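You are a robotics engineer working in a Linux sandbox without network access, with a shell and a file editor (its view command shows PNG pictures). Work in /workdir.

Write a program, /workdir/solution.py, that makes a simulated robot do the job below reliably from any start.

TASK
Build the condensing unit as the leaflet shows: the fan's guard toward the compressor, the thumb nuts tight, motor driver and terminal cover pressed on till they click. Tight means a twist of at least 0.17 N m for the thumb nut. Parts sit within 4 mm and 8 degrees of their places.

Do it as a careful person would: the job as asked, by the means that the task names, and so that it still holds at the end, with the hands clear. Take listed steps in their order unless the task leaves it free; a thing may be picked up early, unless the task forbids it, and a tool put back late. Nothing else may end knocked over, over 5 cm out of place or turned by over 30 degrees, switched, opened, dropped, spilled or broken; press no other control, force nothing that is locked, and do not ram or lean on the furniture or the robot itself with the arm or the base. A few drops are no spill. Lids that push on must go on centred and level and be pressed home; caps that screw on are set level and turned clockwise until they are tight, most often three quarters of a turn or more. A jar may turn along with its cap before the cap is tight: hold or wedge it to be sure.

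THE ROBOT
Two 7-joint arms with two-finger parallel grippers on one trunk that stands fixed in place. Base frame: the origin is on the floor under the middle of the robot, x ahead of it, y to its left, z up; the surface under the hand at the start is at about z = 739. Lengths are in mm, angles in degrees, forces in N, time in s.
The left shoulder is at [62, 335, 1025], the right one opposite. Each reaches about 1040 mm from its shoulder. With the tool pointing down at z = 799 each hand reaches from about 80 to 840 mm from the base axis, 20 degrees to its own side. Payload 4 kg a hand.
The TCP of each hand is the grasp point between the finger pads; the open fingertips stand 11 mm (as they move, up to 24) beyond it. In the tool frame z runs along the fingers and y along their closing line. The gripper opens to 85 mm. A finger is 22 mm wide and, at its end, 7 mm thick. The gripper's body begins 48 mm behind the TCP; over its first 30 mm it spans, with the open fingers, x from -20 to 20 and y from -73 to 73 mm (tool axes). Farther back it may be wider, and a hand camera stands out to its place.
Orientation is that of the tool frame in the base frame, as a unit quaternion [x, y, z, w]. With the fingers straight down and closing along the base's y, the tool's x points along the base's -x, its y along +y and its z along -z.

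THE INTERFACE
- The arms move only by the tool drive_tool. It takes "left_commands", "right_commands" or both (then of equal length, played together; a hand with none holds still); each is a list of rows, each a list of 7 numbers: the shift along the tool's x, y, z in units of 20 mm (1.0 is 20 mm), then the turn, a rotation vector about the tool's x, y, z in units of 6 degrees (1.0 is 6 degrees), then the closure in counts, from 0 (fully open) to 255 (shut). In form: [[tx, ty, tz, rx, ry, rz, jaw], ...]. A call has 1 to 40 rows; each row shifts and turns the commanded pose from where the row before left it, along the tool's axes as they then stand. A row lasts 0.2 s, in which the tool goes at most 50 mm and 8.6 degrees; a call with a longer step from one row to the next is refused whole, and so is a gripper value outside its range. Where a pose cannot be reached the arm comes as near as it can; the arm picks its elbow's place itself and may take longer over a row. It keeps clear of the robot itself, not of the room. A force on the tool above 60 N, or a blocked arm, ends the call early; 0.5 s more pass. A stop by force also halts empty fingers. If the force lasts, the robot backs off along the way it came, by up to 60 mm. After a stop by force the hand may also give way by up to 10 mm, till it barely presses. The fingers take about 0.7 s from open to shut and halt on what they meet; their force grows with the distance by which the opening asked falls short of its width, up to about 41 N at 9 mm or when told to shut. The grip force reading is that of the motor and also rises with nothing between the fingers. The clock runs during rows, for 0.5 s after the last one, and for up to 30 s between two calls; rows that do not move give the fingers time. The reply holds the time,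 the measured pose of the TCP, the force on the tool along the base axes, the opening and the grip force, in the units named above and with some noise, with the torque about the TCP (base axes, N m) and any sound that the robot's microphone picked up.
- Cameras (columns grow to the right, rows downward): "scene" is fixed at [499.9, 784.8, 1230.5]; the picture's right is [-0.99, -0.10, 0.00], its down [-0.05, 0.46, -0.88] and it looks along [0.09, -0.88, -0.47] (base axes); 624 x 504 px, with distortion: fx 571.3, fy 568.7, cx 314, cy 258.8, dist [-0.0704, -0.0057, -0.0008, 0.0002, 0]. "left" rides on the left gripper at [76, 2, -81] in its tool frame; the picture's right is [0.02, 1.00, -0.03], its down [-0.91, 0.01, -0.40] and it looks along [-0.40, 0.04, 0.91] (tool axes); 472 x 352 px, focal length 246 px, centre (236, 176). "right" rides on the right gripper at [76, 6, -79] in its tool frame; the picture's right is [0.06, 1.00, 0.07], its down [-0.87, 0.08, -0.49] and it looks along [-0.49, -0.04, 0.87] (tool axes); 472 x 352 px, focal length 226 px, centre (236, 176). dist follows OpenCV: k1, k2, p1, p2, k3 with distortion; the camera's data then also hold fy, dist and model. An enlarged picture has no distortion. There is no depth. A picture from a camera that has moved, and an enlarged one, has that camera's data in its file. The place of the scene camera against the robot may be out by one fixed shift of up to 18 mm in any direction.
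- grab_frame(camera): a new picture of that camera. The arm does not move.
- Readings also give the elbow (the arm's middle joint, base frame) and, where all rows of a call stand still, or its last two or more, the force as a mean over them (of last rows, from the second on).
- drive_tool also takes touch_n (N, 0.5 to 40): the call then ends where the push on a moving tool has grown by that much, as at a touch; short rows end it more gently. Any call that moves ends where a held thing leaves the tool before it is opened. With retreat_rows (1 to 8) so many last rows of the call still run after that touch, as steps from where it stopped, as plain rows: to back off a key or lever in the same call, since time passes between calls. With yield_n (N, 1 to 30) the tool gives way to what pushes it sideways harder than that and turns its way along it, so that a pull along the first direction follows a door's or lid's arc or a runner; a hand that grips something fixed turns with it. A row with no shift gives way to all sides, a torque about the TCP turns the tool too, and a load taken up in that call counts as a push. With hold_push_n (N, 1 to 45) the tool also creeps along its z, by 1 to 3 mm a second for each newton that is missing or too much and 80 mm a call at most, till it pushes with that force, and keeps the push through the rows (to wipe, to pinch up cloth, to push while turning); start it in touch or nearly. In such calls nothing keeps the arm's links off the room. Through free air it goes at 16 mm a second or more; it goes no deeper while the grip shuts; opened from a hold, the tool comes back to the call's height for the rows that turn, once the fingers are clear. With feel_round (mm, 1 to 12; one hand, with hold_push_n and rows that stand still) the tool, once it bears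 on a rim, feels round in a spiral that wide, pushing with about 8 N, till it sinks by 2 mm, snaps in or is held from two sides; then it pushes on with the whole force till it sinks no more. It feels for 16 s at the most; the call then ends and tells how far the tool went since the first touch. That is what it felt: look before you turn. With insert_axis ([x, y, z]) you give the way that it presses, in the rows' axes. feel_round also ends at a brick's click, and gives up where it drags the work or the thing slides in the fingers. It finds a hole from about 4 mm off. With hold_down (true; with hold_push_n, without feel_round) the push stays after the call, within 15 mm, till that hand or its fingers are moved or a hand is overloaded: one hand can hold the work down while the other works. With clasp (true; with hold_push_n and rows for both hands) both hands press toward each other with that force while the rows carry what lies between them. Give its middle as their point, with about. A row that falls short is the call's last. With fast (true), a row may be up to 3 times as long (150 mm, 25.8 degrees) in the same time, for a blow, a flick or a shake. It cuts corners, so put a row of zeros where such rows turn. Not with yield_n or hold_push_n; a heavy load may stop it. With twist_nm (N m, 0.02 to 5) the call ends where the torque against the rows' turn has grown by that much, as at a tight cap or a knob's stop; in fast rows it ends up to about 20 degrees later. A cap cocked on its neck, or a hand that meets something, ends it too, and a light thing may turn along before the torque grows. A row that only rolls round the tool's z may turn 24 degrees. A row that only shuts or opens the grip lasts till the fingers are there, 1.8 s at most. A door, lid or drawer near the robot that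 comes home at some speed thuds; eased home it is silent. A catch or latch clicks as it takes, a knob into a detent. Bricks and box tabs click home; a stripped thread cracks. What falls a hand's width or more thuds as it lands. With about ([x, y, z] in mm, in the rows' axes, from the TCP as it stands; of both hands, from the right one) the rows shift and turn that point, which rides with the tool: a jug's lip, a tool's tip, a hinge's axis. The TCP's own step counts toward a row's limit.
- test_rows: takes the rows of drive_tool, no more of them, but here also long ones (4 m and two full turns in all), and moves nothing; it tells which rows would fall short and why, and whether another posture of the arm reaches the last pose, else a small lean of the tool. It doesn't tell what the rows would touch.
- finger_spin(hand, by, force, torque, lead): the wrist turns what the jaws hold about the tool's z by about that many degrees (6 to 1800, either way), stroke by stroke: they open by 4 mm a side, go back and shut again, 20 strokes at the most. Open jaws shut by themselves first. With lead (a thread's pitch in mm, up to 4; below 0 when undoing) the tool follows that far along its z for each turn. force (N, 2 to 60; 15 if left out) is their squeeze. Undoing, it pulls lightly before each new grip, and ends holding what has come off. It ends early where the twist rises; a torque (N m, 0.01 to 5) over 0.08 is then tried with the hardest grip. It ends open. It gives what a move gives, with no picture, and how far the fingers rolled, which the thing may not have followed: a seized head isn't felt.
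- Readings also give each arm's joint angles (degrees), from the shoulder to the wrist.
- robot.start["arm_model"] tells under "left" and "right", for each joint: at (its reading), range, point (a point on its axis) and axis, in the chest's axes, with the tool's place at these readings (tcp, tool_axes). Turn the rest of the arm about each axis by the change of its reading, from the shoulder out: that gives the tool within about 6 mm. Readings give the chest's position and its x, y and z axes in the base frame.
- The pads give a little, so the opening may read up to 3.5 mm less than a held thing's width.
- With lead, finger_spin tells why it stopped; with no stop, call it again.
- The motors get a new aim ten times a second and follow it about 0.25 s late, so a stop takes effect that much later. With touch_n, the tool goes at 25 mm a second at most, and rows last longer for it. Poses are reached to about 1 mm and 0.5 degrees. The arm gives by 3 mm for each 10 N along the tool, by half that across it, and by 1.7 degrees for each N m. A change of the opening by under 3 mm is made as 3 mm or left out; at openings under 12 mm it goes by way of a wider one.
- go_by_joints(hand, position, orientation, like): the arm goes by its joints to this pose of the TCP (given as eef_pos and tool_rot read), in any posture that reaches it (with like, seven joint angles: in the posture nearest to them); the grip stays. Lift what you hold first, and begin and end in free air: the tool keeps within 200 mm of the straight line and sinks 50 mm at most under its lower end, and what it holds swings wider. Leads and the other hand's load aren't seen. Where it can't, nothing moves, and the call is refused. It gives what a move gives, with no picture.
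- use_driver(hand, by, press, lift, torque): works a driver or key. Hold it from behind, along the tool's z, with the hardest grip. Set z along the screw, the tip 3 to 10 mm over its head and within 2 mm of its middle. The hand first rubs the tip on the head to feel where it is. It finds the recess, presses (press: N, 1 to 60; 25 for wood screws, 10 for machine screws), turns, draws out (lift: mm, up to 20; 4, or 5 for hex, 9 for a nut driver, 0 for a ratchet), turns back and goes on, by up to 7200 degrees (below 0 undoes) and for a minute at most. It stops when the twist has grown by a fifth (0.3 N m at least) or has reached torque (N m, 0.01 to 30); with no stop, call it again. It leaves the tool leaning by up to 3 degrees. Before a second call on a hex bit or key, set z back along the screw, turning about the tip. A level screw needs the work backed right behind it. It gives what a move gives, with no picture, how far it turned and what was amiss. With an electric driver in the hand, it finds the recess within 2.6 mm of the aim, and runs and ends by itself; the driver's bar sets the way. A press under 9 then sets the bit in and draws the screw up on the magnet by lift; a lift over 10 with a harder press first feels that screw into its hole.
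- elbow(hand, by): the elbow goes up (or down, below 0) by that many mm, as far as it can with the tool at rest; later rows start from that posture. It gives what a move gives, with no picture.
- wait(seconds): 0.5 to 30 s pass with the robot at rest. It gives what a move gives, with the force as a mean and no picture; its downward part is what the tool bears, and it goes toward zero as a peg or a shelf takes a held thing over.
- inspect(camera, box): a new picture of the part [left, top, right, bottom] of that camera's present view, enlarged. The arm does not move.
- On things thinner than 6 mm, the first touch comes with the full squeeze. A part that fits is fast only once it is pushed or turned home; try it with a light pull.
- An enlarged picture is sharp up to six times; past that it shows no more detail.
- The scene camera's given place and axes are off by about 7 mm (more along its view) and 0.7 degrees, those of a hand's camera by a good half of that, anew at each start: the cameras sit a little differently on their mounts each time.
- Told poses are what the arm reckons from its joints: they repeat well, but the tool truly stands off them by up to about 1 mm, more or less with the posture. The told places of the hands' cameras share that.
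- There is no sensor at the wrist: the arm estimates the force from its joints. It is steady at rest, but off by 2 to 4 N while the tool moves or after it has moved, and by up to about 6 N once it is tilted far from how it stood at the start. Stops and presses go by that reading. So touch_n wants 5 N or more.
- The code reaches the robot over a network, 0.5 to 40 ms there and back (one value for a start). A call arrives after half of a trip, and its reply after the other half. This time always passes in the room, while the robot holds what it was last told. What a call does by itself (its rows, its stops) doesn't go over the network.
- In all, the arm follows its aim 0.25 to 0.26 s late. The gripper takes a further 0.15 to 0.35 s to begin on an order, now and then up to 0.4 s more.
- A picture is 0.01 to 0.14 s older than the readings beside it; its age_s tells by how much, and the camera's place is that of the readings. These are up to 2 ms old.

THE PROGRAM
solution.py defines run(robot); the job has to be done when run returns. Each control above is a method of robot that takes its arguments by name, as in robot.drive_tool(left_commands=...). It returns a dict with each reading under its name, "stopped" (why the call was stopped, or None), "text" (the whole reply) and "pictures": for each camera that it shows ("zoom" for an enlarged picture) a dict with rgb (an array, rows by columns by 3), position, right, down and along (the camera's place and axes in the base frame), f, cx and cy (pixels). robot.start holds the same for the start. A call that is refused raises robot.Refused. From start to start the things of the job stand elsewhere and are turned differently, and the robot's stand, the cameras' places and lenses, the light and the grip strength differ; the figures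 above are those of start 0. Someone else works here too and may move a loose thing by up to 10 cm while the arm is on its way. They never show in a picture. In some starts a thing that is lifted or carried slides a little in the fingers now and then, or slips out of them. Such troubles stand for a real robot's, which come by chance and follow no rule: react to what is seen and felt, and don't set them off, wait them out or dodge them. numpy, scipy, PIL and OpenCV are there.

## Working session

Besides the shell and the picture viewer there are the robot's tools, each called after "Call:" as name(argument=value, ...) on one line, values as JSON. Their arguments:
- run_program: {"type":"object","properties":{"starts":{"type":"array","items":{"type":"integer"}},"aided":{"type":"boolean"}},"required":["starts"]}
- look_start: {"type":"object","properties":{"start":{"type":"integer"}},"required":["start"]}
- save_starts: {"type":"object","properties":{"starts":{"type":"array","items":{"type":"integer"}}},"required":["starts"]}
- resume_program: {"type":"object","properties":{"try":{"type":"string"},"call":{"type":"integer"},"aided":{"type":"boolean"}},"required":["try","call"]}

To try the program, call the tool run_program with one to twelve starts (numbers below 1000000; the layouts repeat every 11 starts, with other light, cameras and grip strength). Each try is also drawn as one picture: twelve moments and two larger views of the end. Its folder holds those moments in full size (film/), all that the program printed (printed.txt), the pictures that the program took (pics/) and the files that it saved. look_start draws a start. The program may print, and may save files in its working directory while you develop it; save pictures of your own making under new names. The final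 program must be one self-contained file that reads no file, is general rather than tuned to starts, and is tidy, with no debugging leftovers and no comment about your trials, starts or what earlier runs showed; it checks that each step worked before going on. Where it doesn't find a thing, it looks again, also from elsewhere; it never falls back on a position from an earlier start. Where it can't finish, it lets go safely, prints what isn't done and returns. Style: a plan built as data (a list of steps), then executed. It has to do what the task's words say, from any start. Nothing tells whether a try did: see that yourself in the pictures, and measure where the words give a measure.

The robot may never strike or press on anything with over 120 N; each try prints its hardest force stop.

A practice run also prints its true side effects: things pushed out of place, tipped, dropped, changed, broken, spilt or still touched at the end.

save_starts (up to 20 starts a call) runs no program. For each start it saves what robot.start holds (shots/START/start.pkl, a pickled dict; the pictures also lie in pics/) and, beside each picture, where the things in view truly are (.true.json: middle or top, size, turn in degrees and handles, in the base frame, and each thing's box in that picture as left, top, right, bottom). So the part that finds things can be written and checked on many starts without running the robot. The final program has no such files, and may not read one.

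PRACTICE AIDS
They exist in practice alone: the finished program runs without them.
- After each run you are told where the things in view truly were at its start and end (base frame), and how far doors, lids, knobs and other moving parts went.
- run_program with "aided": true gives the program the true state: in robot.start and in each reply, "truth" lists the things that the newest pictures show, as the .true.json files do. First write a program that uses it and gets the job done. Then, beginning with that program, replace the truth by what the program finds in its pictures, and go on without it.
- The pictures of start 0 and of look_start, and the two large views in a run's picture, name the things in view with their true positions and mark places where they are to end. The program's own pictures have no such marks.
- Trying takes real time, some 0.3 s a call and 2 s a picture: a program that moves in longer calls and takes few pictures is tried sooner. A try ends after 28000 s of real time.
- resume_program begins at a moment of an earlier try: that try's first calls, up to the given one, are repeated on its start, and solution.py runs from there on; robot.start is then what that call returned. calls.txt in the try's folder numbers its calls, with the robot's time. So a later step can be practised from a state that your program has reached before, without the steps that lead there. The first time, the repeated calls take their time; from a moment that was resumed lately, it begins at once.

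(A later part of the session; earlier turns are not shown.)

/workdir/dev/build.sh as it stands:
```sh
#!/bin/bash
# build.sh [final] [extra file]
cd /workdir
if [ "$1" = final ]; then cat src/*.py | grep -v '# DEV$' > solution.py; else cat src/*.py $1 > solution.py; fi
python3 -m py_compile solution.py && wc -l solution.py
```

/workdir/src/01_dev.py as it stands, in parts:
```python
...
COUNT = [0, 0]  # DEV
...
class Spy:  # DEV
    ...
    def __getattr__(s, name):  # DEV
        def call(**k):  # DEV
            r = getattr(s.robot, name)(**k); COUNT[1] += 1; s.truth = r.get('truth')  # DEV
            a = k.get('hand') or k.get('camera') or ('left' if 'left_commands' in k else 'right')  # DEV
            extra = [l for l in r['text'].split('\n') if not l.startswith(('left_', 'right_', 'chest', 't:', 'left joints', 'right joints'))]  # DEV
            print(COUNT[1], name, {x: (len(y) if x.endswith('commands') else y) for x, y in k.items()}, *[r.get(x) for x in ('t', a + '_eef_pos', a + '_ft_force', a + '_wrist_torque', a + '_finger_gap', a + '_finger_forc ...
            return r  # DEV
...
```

```bash
cd /workdir && cat src/70_skills.py src/80_plan.py; cat dev/lib.py dev/plan_test.py dev/lg.py dev/snaps.py dev/st.py
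```

```text
# ---------------------------------------------------------------- taking and seating

def seat_frame(bench, kind, seat):
    """The frame that brings a part's pegs to the seat's points, as its hosts were last seen."""
    points = np.array([carry(bench.first(host).frame, point) for host, point in seat])
    pegs = np.array(kind.pegs, float)
    here, there = ((p - p.mean(0)) @ (1, 1j, 0) for p in (pegs, points))
    yaw = np.degrees(np.angle(np.vdot(here, there)))
    return sized(pose(points.mean(0), yaw), bench.scale) @ pose(-pegs.mean(0))


def close_on(bench, arm, tool, kind):
    """Goes down round a thing and shuts the fingers on it."""
    width = kind.width * bench.scale
    arm.opening = min(width + 16, WIDE)
    arm.move(raised(tool, 25), rest=2)
    if any(arm.move(tool, touch_n=8) or norm(arm.tool[:3, 3] - tool[:3, 3]) < 2 for _ in range(2)):
        arm.set_opening(width - kind.squeeze)
        dev("gripped", arm.gap - width, arm.reply[arm.name + "_finger_force"], untwist(inv(tool) @ arm.tool), arm.force)  # DEV
        if abs(arm.gap - width) < 4.5 and arm.grips:
            return
    withdraw(arm)
    raise Trouble(f"the fingers did not get hold of the {kind.name}")


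def withdraw(arm):
    """Lets go and draws the hand back to where it sees what it held."""
    arm.load = None
    arm.set_opening(max(arm.opening, arm.gap + 10))
    arm.move(raised(arm.tool, 25), lookout(arm.tool, 25), pace=15, rest=2)


def pick(bench, thing, grip):
    arm = grip.arm
    arm.opening = WIDE
    dev("grip", thing.kind.name, grip.note)  # DEV
    bench.travel(arm, lookout(rigid(thing.frame) @ grip.take, 20))
    if not bench.sight(arm, thing):
        raise Trouble(f"the {thing.kind.name} is not where it was")
    close_on(bench, arm, rigid(thing.frame) @ grip.take, thing.kind)
    arm.take(thing)
    arm.source = thing.frame
    arm.move(raised(arm.tool, 25), pace=10, rest=2)
    for _ in range(5 if thing.kind.weight else 0):
        if thing.at[2] < arm.source[2, 3] + 20 and not arm.reply["stopped"]:    # too heavy this far out
            dev("heavy", thing.at[2] - arm.source[2, 3])  # DEV
            arm.move(pose(25 * unit((arm.shoulder - thing.at) * (1, 1, 0))) @ arm.tool, pace=10, rest=2)
    if not bench.sight_load(arm):
        raise Trouble(f"the {thing.kind.name} did not come up with the hand")


def put(bench, grip, place, entry, hosts=()):
    """Carries the load to the frame that place() gives once the hosts are seen, lowers it by touch and lets go."""
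    arm, thing = grip.arm, grip.arm.load

    def goal(rise=0.0):
        return raised(place() @ grip.turn @ inv(arm.hold), rise)

    bench.travel(arm, lookout(goal(), entry + 8))
    for aside in ((0, 0), (0, 0), (1.2, 0), (-1.2, 0), (0, 1.2), (0, -1.2)):
        if not bench.sight_load(arm):
            raise Trouble(f"the {thing.kind.name} slipped in the fingers")
        for host in hosts:
            if not bench.sight(arm, bench.first(host)):
                raise Trouble(f"the {host.name} is not where it was")
        aim = pose((*aside, 0)) @ goal()
        arm.move(raised(aim, entry + 8), pace=20)
        arm.move(raised(aim, entry + 3), raised(aim, -2), pace=4, touch_n=7)
        dev("  down", arm.reply["stopped"], arm.tool[:3, 3] - aim[:3, 3], arm.force)  # DEV
        if arm.tool[2, 3] - aim[2, 3] > 1.5:
            arm.move(raised(aim, -3), pace=4, touch_n=10)
            dev("  down", arm.reply["stopped"], arm.tool[:3, 3] - aim[:3, 3], arm.force)  # DEV
        if arm.tool[2, 3] - aim[2, 3] < min(entry / 2, 3):
            thing.frame = place()
            return withdraw(arm)
        arm.move(goal(entry + 8), lookout(goal(), entry + 8), pace=15, rest=2)
    raise Trouble(f"the {thing.kind.name} does not go into its seat")


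def set_aside(bench, thing, suits):
    """Moves a part to a free spot near the pan, in a frame that suits."""
    home = thing.frame
    for spot, yaw in itertools.product(bench.free_spots(thing)[:60], (0, -45, 45, 90) if thing.kind.period else [0]):
        thing.frame = frame = pose(spot - home[:3, 3]) @ turned(home, yaw)
        good = suits(thing)
        thing.frame = home
        grip = good and choose_grip(bench, thing, frame, 6)
        if grip:
            pick(bench, thing, grip)
            return put(bench, grip, lambda: frame, 6)
    raise Trouble(f"there is no free spot for the {thing.kind.name}")


def install(bench, kind, seat, entry):
    """Takes a part of this kind and sets it on its seat, which it enters by `entry` mm."""
    def place():
        return seat_frame(bench, kind, seat)

    def grip_for(part):
        return choose_grip(bench, part, place(), entry)

    loose = [thing for thing in bench.all(kind) if not thing.built]
    if not loose:
        raise Trouble(f"no {kind.name} was found")
    thing = min(loose, key=lambda thing: norm(thing.at - place()[:3, 3]))
    if not grip_for(thing):
        set_aside(bench, thing, grip_for)
    grip = grip_for(thing)
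    pick(bench, thing, grip)
    grip.arm.clicked = False
    put(bench, grip, place, entry * bench.scale, dict(seat))
    thing.clicked = grip.arm.clicked
    if not bench.sight(grip.arm, thing) or norm(thing.at - place()[:3, 3]) > 3:
        raise Trouble(f"the {kind.name} is not in its seat")
    thing.built = True


def press_home(bench, kind):
    """Presses on a seated part with the shut fingertips until it clicks."""
    thing = bench.first(kind)
    grip = choose_grip(bench, thing, thing.frame, 25)
    if not grip:
        raise Trouble(f"the {kind.name} is out of reach")
    arm = grip.arm
    bench.travel(arm, lookout(rigid(thing.frame) @ grip.take, 25))
    if not bench.sight(arm, thing):
        raise Trouble(f"the {kind.name} is not where it was")
    arm.set_opening(0)
    tips = carry(arm.tool, pads_mesh(0).quads.reshape(-1, 3))
    tip = tips[tips[:, 2] < tips[:, 2].min() + 0.5].mean(0)
    touch = pose(carry(thing.frame, kind.mesh.high * UP) - tip) @ arm.tool
    arm.move(raised(touch, 12), raised(touch, 4), pace=15)
    arm.clicked = thing.clicked
    for preload, force in ((0, 25), (0, 40), (6, 40)):
        if preload:
            arm.move(raised(touch, -preload), pace=3)
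        arm.move(raised(touch, -50), pace=3, touch_n=force)
        dev("  press", force, arm.clicked, arm.reply["stopped"], arm.tool[:3, 3] - touch[:3, 3], arm.force)  # DEV
        arm.move(raised(touch, 4), pace=5)
        if arm.clicked:
            break
    arm.move(raised(touch, 25), pace=15)
    if not arm.clicked:
        raise Trouble(f"the {kind.name} did not click")


# ---------------------------------------------------------------- the thumb nuts

CUP = Kind("pan's cup", PAN.mesh, 0, width=47.6, grip=24, depth=15)


def best_stroke(bench, pan, foot, spare=0.0):
    """The longest roll round a stud, with the camera away from the compressor: (angle, arm, first bearing)."""
    frame = pan @ COMPRESSOR_SEAT @ foot
    bearings = heading(frame[:, 0]) + np.arange(-30, 31)
    best = 0.0, None, 0.0
    for arm in sorted(bench.arms, key=lambda arm: norm(arm.shoulder - frame[:3, 3])):
        at = frame[:3, 3] + 35 * UP + spare * unit((frame[:3, 3] - arm.shoulder) * (1, 1, 0))
        able = bearings[np.isfinite(arm.strain([pointing(at, bearing) for bearing in bearings]))]
        for run in np.split(able, np.flatnonzero(np.diff(able) > 1.5) + 1):
            if len(run) - 1 > best[0]:
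                best = len(run) - 1, arm, run[-1]
    return best


def swept(thing, way, margin):
    """Whether the pan comes near a thing in any of these frames."""
    return any((np.abs(carry(inv(frame), thing.points[::4])[:, :2]) < PAN.mesh.high[:2] + margin).all(1).any()
               for frame in way)


def plan_slide(bench, pan):
    """The frames of the shortest slide that brings the studs within reach, and the parts that stand in its way."""
    moves = [(x, y, yaw) for x in range(-200, 101, 15) for y in range(-195, 196, 15) for yaw in (0, -10, 10, -20, 20)]
    loose = [thing for thing in bench.things if thing is not pan and not thing.built]
    best = np.inf, None, []
    for x, y, yaw in sorted(moves, key=lambda move: norm(np.multiply(move, (1, 1, 4)))):
        cost = norm((x, y, 4 * yaw))
        way = [pose((t * x, t * y, 0)) @ turned(pan.frame, t * yaw) for t in np.linspace(0.2, 1, 5)]
        if cost < best[0] and all(best_stroke(bench, way[-1], foot, 20)[0] > 45 for foot in FEET):
            hit = [thing for thing in loose if swept(thing, way, 8)]
            cost += sum(100 if thing.kind in (*SMALL, DRIVER, FAN) else np.inf for thing in hit)
            if cost < best[0]:
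                best = cost, way, hit
                note = x, y, yaw, [thing.kind.name for thing in hit]  # DEV
    if best[1] is None:
        raise Trouble("there is no room to draw the pan within reach")
    dev("draw near", note)  # DEV
    return best[1:]


def draw_near(bench):
    """Slides the pan over the bench, if that is needed for a hand to stand upright over each stud."""
    pan = bench.first(PAN)
    for _ in range(4):
        if all(best_stroke(bench, pan.frame, foot, 3)[0] > 35 for foot in FEET):
            return
        way, hit = plan_slide(bench, pan)
        for thing in hit:
            set_aside(bench, thing, lambda moved: not swept(moved, way, 30))
        drag(bench, way[-1])
    raise Trouble("the base pan does not come within reach")


def drag(bench, frame):
    """Takes the pan by the receiver's cup and slides it to the frame."""
    pan = bench.first(PAN)
    options = []
    for arm, bearing, tilt in itertools.product(bench.arms, range(0, 360, 15), TILTS[:6]):
        take = grip_on(CUP, bench.scale, bearing, tilt)
        tools = np.array([rigid(end @ RING) @ take for end in (pan.frame, frame)])
        options.append((tilt / 8 + arm.strain([tools, raised(tools, 25)]).max(), arm, take, tools[0]))
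    points = bench.around(carry(pan.frame @ RING, (0, 0, 32)))
    for cost, arm, take, tool in sorted(options, key=lambda option: option[0]):
        if np.isfinite(cost) and hand_clearance(tool, CUP.width + 20, points) > 8:
            arm.opening = WIDE
            bench.travel(arm, lookout(tool, 25))
            if not bench.sight(arm, pan):
                raise Trouble("the base pan is not where it was")
            close_on(bench, arm, rigid(pan.frame @ RING) @ take, CUP)
            hold = inv(arm.tool) @ pan.frame
            arm.move(frame @ inv(hold), pace=6)
            moved = arm.tool @ hold
            bench.shift(pan, sized(pose((*moved[:2, 3], bench.level), heading(moved[:, 0])), bench.scale))
            withdraw(arm)
            if not bench.sight(bench.overlook(pan.at), pan, 30, 25):
                raise Trouble("the base pan did not follow the hand")
            return
    raise Trouble("the base pan is out of reach")


def read_height(bench, arm, nut):
    """Measures how far down its stud a nut has gone."""
    views, others = [arm.look(nut.corners, 4)], bench.solids(nut)
    frames = [fit(NUT.mesh, raised(nut.frame, rise), views, others, (0, 0.7, 2, 0, 0, 0, 0), (1, 0.5, 0.3),
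                  pose(nut.at, heading(arm.tool[:, 0]))) for rise in (1, -1)]
    share, frame = best_of(NUT.mesh, frames, views, others)
    snap("turn", views, [(NUT.mesh, frame)], others, nut.frame)  # DEV
    if share < PROOF:
        raise Trouble("the thumb nut is not seen on its stud")
    nut.frame = frame
    return nut.at[2]


def tighten(bench, foot):
    """Turns a nut down stroke by stroke, until the twist stops the hand twice or the fingers only slip round it."""
    draw_near(bench)
    pan = bench.first(PAN)
    stud = carry(pan.frame @ COMPRESSOR_SEAT @ foot, (0, 0, 4))
    nut = min(bench.all(NUT), key=lambda thing: norm(thing.at - stud))
    angle, arm, bearing = best_stroke(bench, pan.frame, foot)
    width, third = NUT.width * bench.scale, np.r_[0, 0, 0, 0, 0, angle / 3]
    arm.opening = width - 9
    stroke = [arm.row(), *[arm.row(third)] * 3]
    arm.opening = width + 8
    stroke += [arm.row(), *[arm.row(-third)] * 3]
    take = grip_on(NUT, bench.scale, bearing, 0)
    bench.travel(arm, pose(nut.at + 30 * UP) @ take)
    if not bench.sight(arm, nut):
        raise Trouble("the thumb nut is not on its stud")
    heights, stops, window = [], 0, int(np.ceil(120 / angle)) + 1
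    while len(heights) < 30 and arm.move(pose(nut.at) @ take, pace=10, rest=2):
        heights.append(read_height(bench, arm, nut) - stud[2])
        stalled = len(heights) > window and heights[-1 - window] - heights[-1] < 0.8
        dev("  tighten", arm.name, angle, heights[-1], stops, stalled)  # DEV
        if heights[-1] < 2.5 and (stops >= 2 or stalled):
            arm.move(raised(arm.tool, 30), pace=15)
            return
        if not arm.drive(stroke * 5, twist_nm=0.5):
            stops += "torque" in arm.reply["stopped"] and heights[-1] < 3
            arm.rest()
    raise Trouble("the thumb nut does not come tight")


# ---------------------------------------------------------------- the plan

def on(host, *points):
    """Points of a seat, in the frame of the part that bears them."""
    return [(host, point) for point in points]


PLAN = [
    ("find the base pan and the parts", prepare),
    *[(f"set mount {k + 1}", install, MOUNT, on(PAN, (*stud, 12)), 31) for k, stud in enumerate(STUDS)],
    ("bring the studs within reach", draw_near),
    ("set the compressor", install, COMPRESSOR, on(PAN, *[(*stud, 28) for stud in STUDS]), 15),
    *[(f"set thumb nut {k + 1}", install, NUT, on(PAN, (*stud, 39.5)), 4) for k, stud in enumerate(STUDS)],
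    *[(f"tighten thumb nut {k + 1}", tighten, foot) for k, foot in enumerate(FEET)],
    ("set the motor driver", install, DRIVER, on(PAN, (77, -76, 12), (147, -76, 12)), 8),
    ("press the motor driver home", press_home, DRIVER),
    ("set the terminal cover", install, COVER, on(COMPRESSOR, (11, -6, 83)), 9),
    ("press the terminal cover home", press_home, COVER),
    ("set the fan", install, FAN, on(PAN, (-75, -26, 12), (-75, 66, 12)), 18),
    ("set the receiver", install, RECEIVER, on(PAN, (-22, -68, 12)), 20),
    ("set the condenser", install, CONDENSER, on(PAN, (-109, -40, 12), (-109, 80, 12)), 20),
    ("set the liquid pipe", install, LIQUID_PIPE, on(CONDENSER, (0, -60, 120)) + on(RECEIVER, (0, 0, 120)), 10),
    ("set the discharge pipe", install, DISCHARGE_PIPE, on(CONDENSER, (0, 60, 120)) + on(COMPRESSOR, (-16, 8, 104)), 10),
]
ATTEMPTS = 5


def free_hands(bench):
    """Sets down what a hand still holds, where it was taken, and forgets what a hand has lost."""
    for arm in bench.arms:
        thing = arm.load
        if thing:
            arm.rest()
            with suppress(Trouble):
                if arm.grips:
                    put(bench, Grip(0, arm, np.eye(4), np.eye(4)), lambda: arm.source, 10)
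        if arm.load:
            if arm.grips:
                arm.move(raised(arm.tool, bench.level - thing.points[:, 2].min()), pace=5, touch_n=8)
            withdraw(arm)
            bench.things.remove(thing)


def carry_out(bench, action, arguments):
    """Does a step; after a trouble it frees the hands, looks round and tries again."""
    for attempt in range(ATTEMPTS):
        try:
            return action(bench, *arguments)
        except Trouble as trouble:
            print("   !", COUNT[1], trouble); dev("TROUBLE", trouble)  # DEV
            place = max(bench.arms, key=lambda arm: norm(arm.tool - arm.home)).tool[:3, 3]
            free_hands(bench)
            if attempt + 1 == ATTEMPTS or (attempt and "was found" in str(trouble)):
                raise
            take_stock(bench, place)


def run(robot):
    robot = Spy(robot)  # DEV
    bench = Bench(robot)
    todo = list(PLAN)
    todo = resume(bench, todo)  # DEV
    while todo:
        name, action, *arguments = todo[0]
        checkpoint(bench, todo)  # DEV
        try:
            carry_out(bench, action, arguments)
        except (Trouble, robot.Refused) as trouble:
            print(f"FAILED {name}: {trouble}")
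        todo.pop(0)
    for arm in bench.arms:
        bench.park(arm)
    print("The condensing unit is built.")
import pickle, json, inspect, sys, glob, os, time
for f in sorted(glob.glob('/workdir/src/*.py')): exec(compile(open(f).read(),f,'exec'))
np.set_printoptions(precision=2,suppress=True,linewidth=200)
def sheet(ims,cols=3):
    ims=list(ims)
    while len(ims)%cols: ims.append(ims[0]*0)
    return np.vstack([np.hstack(ims[i:i+cols]) for i in range(0,len(ims),cols)])
def overlay(v,items,others=(),text='',gain=1):
    im=np.clip(255*(v.rgb[:,:,::-1]/255)**(1/gain),0,255).astype(np.uint8).copy()
    for mesh,T in items:
        loc,n,rim=v.trace(mesh,T,others,3)
        for p,r in zip(v.project(carry(T,loc)),rim):
            im[int(round(p[1])),int(round(p[0]))]=(255,0,255) if r else (0,200,0)
    cv2.putText(im,text,(5,15),0,0.5,(0,0,255),1)
    return im
def shift2d(v,mesh,T,others,mm):
    loc,n,rim=v.trace(mesh,T,others)
    P=carry(T,loc); px=v.project(P); k=v.f/v.depth(P).mean()
    b=np.round(np.arctan2(n[:,1],n[:,0])/(np.pi/8)).astype(int)%8
    c=np.zeros(2)
    for R,st in [(mm*k,3),(4,1)]:
        M=v.edge_map(st+1)
        g=np.arange(-R,R+.1,st); G=np.stack(np.meshgrid(g,g),-1).reshape(-1,2)+c
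        q=np.clip(np.round(px[None]+G[:,None]).astype(int),0,v.size-1)
        sc=(M[b[None],q[...,1],q[...,0]]*np.where(rim,1,.5)).mean(1); c=G[sc.argmax()]
    return c
def T_of(p,q):
    T=pose(p); T[:3,:3]=Rotation.from_quat(q).as_matrix(); return T
def rectify(v,T,ua,va,ur,vr,k,st=10,off=(0,0,0),gain=1.):
    U,W=np.meshgrid(np.arange(ur[0],ur[1],1/k),np.arange(vr[0],vr[1],np.sign(vr[1]-vr[0])/k))
    P=np.zeros(U.shape+(3,))+off; P[...,ua]=U; P[...,va]=W
    im=cv2.remap(v.rgb,v.project(carry(T,P)).astype(np.float32),None,cv2.INTER_CUBIC)
    im=(255*(np.clip(im[:,:,::-1],0,255)/255)**(1/gain)).astype(np.uint8).copy()
    for a in range(-400,400,st):
        for b in range(-400,400,st):
            x,y=int(round((a-ur[0])*k)),int(round((b-vr[0])*k*np.sign(vr[1]-vr[0])))
            cv2.circle(im,(x,y),1,(0,255,255) if a and b else (0,0,255),-1)
        if a%(2*st)==0:
            cv2.putText(im,str(a),(int((a-ur[0])*k)-8,10),0,.35,(255,0,0)); cv2.putText(im,str(a),(0,int((a-vr[0])*k*np.sign(vr[1]-vr[0]))+3),0,.35,(255,0,0))
    return im
def unpack(d,gap=85,pads=True,C=np.eye(4)):
    v=View.__new__(View); v.frame=d['frame']@C; v.f=d['f']; v.centre=d['centre']; v.rgb=cv2.imdecode(d['png'],1).astype(np.float32); v.size=np.array(v.rgb.shape[1::-1]); v.maps={}
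    v.covers=[(fingers_mesh(gap,pads),d['tool'])]; return v
exec(open('/workdir/dev/seed.py').read().split('def save')[0])
class FakeRobot:
    def __init__(s,n): s.start=pickle.load(open(f'/workdir/shots/{n%11}/start.pkl','rb'))
    def grab_frame(s,camera): return s.start
def load_survey(n,run='018'):
    D=pickle.load(open(f'/workdir/runs/{run}_start{n}/survey.pkl','rb'))
    b=Bench(FakeRobot(n)); seed(b,D['truth'])
    cf=f'/workdir/dev/cal_{run}_{n}.pkl'
    if not os.path.exists(cf):
        for a in b.arms:
            a.mount,a.gap=D['mount'][a.name]; a.calibrate([unpack(d,pads=False) for d in D['pads'][a.name]])
        pickle.dump({a.name:a.correction for a in b.arms},open(cf,'wb'))
    C=pickle.load(open(cf,'rb'))
    return b,[unpack(d,C=C[a]) for a,d in D['wide']],[(k,T,unpack(d,C=C[a])) for a,k,T,d in D['zoom']]
exec(open('dev/lib.py').read())
def drag(bench,frame): bench.shift(bench.first(PAN),frame)
def set_aside(*a): pass
out=[]
def dev(*a): out.append(a[-1])
for n in range(11):
    b,wide,zoom=load_survey(n); t0=time.time(); out=[]
    for name,action,*args in PLAN[1:]:
        if action is install:
            kind,seat,entry=args; frame=seat_frame(b,kind,seat)
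            t=min([t for t in b.all(kind) if not t.built],key=lambda t:norm(t.at-frame[:3,3]))
            o=choose_grip(b,t,frame,entry); o=o and o.note; t.frame=frame; t.built=True
            out.append(kind.name.split()[-1][:4]+':'+(f'{o[0][0]}{o[1]}'+(f'/{o[2]}' if o[2] else '')+f'({o[4]+o[5]:.0f})' if o else 'NONE'))
        elif action is draw_near: t1=time.time(); draw_near(b); out.append(round(time.time()-t1,1))
        elif action is tighten: a=best_stroke(b,b.first(PAN).frame,args[0]); out.append(f'{a[1].name[0]}{a[0]}')
    print(n,*out,round(time.time()-t0))
import sys,re
run,step=sys.argv[1],sys.argv[2]; lim=int(sys.argv[3]) if len(sys.argv)>3 else 999; skip=int(sys.argv[4]) if len(sys.argv)>4 else 0
D=open(f'/workdir/runs/{run}/dev.txt').read().split('\n'); L=open(f'/workdir/runs/{run}/log.txt').read().split('\n')
num=lambda l:int(re.match(r'\[?(\d+)',l).group(1))
if step[0].isdigit(): a,b=int(step)-1,99999; i=next(i for i,l in enumerate(D) if l and num(l)>a); j=len(D)
else:
    i=next(i for i,l in enumerate(D) if '== ' in l and step in l); j=next((j for j in range(i+1,len(D)) if '== ' in D[j]),len(D))
    a=num(D[i]); b=num(D[j]) if j<len(D) else 99999
rows=[(num(l),0,re.sub(r"drive_tool |_commands|'|\[\]|; the commanded pose is now the measured one",'',l)) for l in L if l and a<num(l)<=b and 'inspect' not in l]+[(num(l),1,'   '+l.replace('; the commanded pose is now the measured one','')) for l in D[i:j] if l]
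for r in sorted(rows,key=lambda r:r[:2])[skip:skip+lim]: print(r[2][:300])
import sys,glob,cv2,numpy as np
run=glob.glob(f'/workdir/runs/{sys.argv[1]}*')[0]
ims=[]
for a in sys.argv[2:]:
    fs=sorted(glob.glob(f'{run}/snaps/{int(a):03d}_*')) if a.isdigit() else sorted(glob.glob(f'{run}/snaps/*{a}*'))
    for f in fs:
        im=cv2.imread(f); ims+=[im[:,i:i+472] for i in range(0,im.shape[1],472)]
c=min(len(ims),3 if len(ims)<=9 else 4)
while len(ims)%c: ims.append(ims[0]*0)
cv2.imwrite('/workdir/view/s.png',np.vstack([np.hstack(ims[i:i+c]) for i in range(0,len(ims),c)]))
import sys,glob,base64
f=glob.glob(f'/workdir/runs/{sys.argv[1]}/states/{sys.argv[2]}.pkl')[0]
open('/workdir/dev/state.py','w').write(f"import base64\nSTATE = pickle.loads(base64.b64decode({base64.b64encode(open(f,'rb').read())!r}))\nCOUNT[1] = {sys.argv[2]}\n")
```

```bash
cd /workdir && python3 - <<'E'
import re
p='src/01_dev.py'; s=open(p).read()
s=s.replace("COUNT[1] += 1; s.truth = r.get('truth')  # DEV","COUNT[1] += 1; s.truth = r.get('truth')  # DEV\n            if s.truth: pickle.dump((COUNT[1], name, s.truth), open('truth.pkl', 'ab'))  # DEV")
open(p,'w').write(s)
E
cat > dev/notight.py <<'E'
PLAN = [s for s in PLAN if s[1] is not tighten]
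E
dev/build.sh dev/notight.py; cat shots/0/pics/*scene.true.json | head -c 2500; cat dev/seed.py
```

```text
1615 solution.py
{"time_s": 0.0, "things": [{"name": "compressor mount", "centre": [553.0, -300.0, 746.0], "size": [24.0, 24.0, 15.0], "yaw": -79.0, "tilt": 0, "foot_top_z": [739.0, 754.0], "box": [340, 213, 353, 225]}, {"name": "compressor mount", "centre": [604.0, -345.0, 746.0], "size": [24.0, 24.0, 15.0], "yaw": -85.0, "tilt": 0, "foot_top_z": [739.0, 754.0], "box": [317, 205, 330, 216]}, {"name": "compressor mount", "centre": [514.0, -421.0, 746.0], "size": [24.0, 24.0, 15.0], "yaw": -91.0, "tilt": 0, "foot_top_z": [739.0, 754.0], "box": [361, 193, 373, 204]}, {"name": "small compressor", "centre": [696.0, -388.0, 792.0], "size": [108.0, 122.0, 107.0], "yaw": -118.0, "tilt": 0, "foot_top_z": [739.0, 846.0], "box": [248, 160, 300, 218]}, {"name": "guarded fan", "centre": [699.0, 115.0, 782.0], "size": [24.0, 87.0, 87.0], "yaw": -120.0, "tilt": 0, "foot_top_z": [739.0, 825.0], "box": [198, 272, 258, 326]}, {"name": "finned condenser", "centre": [689.0, 255.0, 806.0], "size": [21.0, 134.0, 122.0], "yaw": 88.0, "tilt": 0, "foot_top_z": [745.0, 867.0], "box": [147, 309, 267, 405]}, {"name": "small receiver", "centre": [751.0, 195.0, 806.0], "size": [38.0, 38.0, 122.0], "yaw": -68.0, "tilt": 0, "foot_top_z": [745.0, 867.0], "box": [156, 283, 187, 321]}, {"name": "discharge pipe", "centre": [691.0, 315.0, 764.0], "size": [176.0, 16.0, 40.0], "yaw": 178.0, "tilt": 0, "foot_top_z": [745.0, 784.0], "box": [122, 404, 275, 440]}, {"name": "liquid pipe", "centre": [636.0, 195.0, 765.0], "size": [94.0, 19.0, 42.0], "yaw": 178.0, "tilt": 0, "foot_top_z": [745.0, 786.0], "box": [263, 343, 300, 371]}, {"name": "thumb nut", "centre": [481.0, -259.0, 746.0], "size": [22.0, 22.0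, 15.0], "yaw": -94.0, "tilt": 0, "foot_top_z": [739.0, 754.0], "box": [376, 224, 388, 234]}, {"name": "thumb nut", "centre": [607.0, -547.0, 746.0], "size": [22.0, 22.0, 15.0], "yaw": -70.0, "tilt": 0, "foot_top_z": [739.0, 754.0], "box": [324, 174, 334, 182]}, {"name": "thumb nut", "centre": [555.0, -381.0, 746.0], "size": [22.0, 22.0, 15.0], "yaw": -90.0, "tilt": 0, "foot_top_z": [739.0, 754.0], "box": [342, 200, 353, 209]}, {"name": "terminal cover", "centre": [498.0, -304.0, 747.0], "size": [24.0, 24.0, 17.0], "yaw": -121.0, "tilt": 0, "foot_top_z": [739.0, 756.0], "box": [367, 213, 380, 225]}, {"name": "motor driver", "centre": [707.0, -522.0, 762.0], "size": [66.0, 24.0, 47.0], "yaw": -25.0, "tilt": 0, "foot_top_z": [739.0, 786.0], "box": [273, 162, 300, 187]}, {"name": "base pan", "centre": [742.0, -101.0,
NAMES = {"compressor mount": MOUNT, "small compressor": COMPRESSOR, "guarded fan": FAN, "finned condenser": CONDENSER, "small receiver": RECEIVER, "discharge pipe": DISCHARGE_PIPE, "liquid pipe": LIQUID_PIPE, "thumb nut": NUT, "terminal cover": COVER, "motor driver": DRIVER, "base pan": PAN, "parts board": BOARD}
def seed(bench, truths):
    seen = {(t['name'], tuple(t['centre'])): t for tr in truths for t in tr if t['name'] in NAMES}.values()
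    pan = next(t for t in seen if t['name'] == 'base pan')
    bench.scale = pan['size'][0] / 320; bench.level = pan['foot_top_z'][0]
    for t in seen:
        k = NAMES[t['name']]
        T = sized(pose((*t['centre'][:2], t['foot_top_z'][0]), t['yaw']), bench.scale)
        if k is COMPRESSOR: T = T @ pose((-15.5, 0, 0))
        bench.things.append(Thing(k, T))
def save(bench, name):
    pickle.dump((bench.level, bench.scale, [(t.kind.name, t.frame, t.built) for t in bench.things], [(a.correction, a.opening, a.load and bench.things.index(a.load), a.hold) for a in bench.arms]), open(f'state_{COUNT[1]}_{name}.pkl', 'wb'))
def restore(bench, data):
    bench.level, bench.scale, things, arms = data
    kinds = {k.name: k for k in NAMES.values()}
    bench.things = [Thing(kinds[n], f, b) for n, f, b in things]
    for a, (c, o, l, h) in zip(bench.arms, arms):
        a.correction, a.opening, a.load, a.hold = c, o, None if l is None else bench.things[l], h
def pick(bench, thing, grip, squeeze=12):
    arm, width = grip.arm, thing.kind.width * bench.scale
    arm.opening = WIDE
    bench.travel(arm, lookout(rigid(thing.frame) @ grip.take, 20))
    assert bench.sight(arm, thing)
    tool = rigid(thing.frame) @ grip.take
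    arm.opening = min(width + 16, WIDE)
    arm.move(raised(tool, 25), rest=2)
    ok = arm.move(tool, touch_n=8)
    dev('at grip', ok, untwist(inv(tool) @ arm.tool), arm.force)
    arm.set_opening(width - squeeze)
    dev('gripped', arm.gap, width, arm.reply[arm.name + '_finger_force'], untwist(inv(tool) @ arm.tool), arm.force)
    arm.take(thing)
    arm.move(raised(arm.tool, 25), pace=10, rest=2)
    dev('lifted', arm.gap, arm.force)
    bench.sight_load(arm)
def hover(bench, thing, grip, host, seat, entry):
    arm = grip.arm
    def goal(): return host.frame @ seat @ grip.turn @ inv(arm.hold)
    bench.travel(arm, lookout(goal(), entry + 8))
    assert bench.sight_load(arm)
    assert bench.sight(arm, host)
    arm.move(raised(goal(), entry + 8), pace=20)
    for k in range(3):
        want = raised(goal(), entry + 6 - 1.5 * k)
        arm.move(want, rest=1)
        miss = carry(thing.frame, thing.kind.pegs) - carry(want @ arm.hold, thing.kind.pegs)
        dev('  miss', miss.ravel())
        if np.abs(miss[:, :2]).max() < 0.35: break
    return goal()
def place(bench, thing, grip, host, seat, entry):
    arm = grip.arm
    goal = hover(bench, thing, grip, host, seat, entry)
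    for k in range(3):
        ok = arm.move(raised(goal, -2), touch_n=7, pace=4)
        dev('  down', ok, arm.tool[:3, 3] - goal[:3, 3], arm.force)
        if arm.tool[2, 3] - goal[2, 3] < 1.5: break
    else: raise Trouble('stuck')
    return goal
def release(bench, arm):
    thing, arm.load = arm.load, None
    thing.built = True
    arm.set_opening(arm.gap + 10)
    arm.move(raised(arm.tool, 25), lookout(arm.tool, 25), pace=15, rest=2)
    bench.sight(arm, thing)
```

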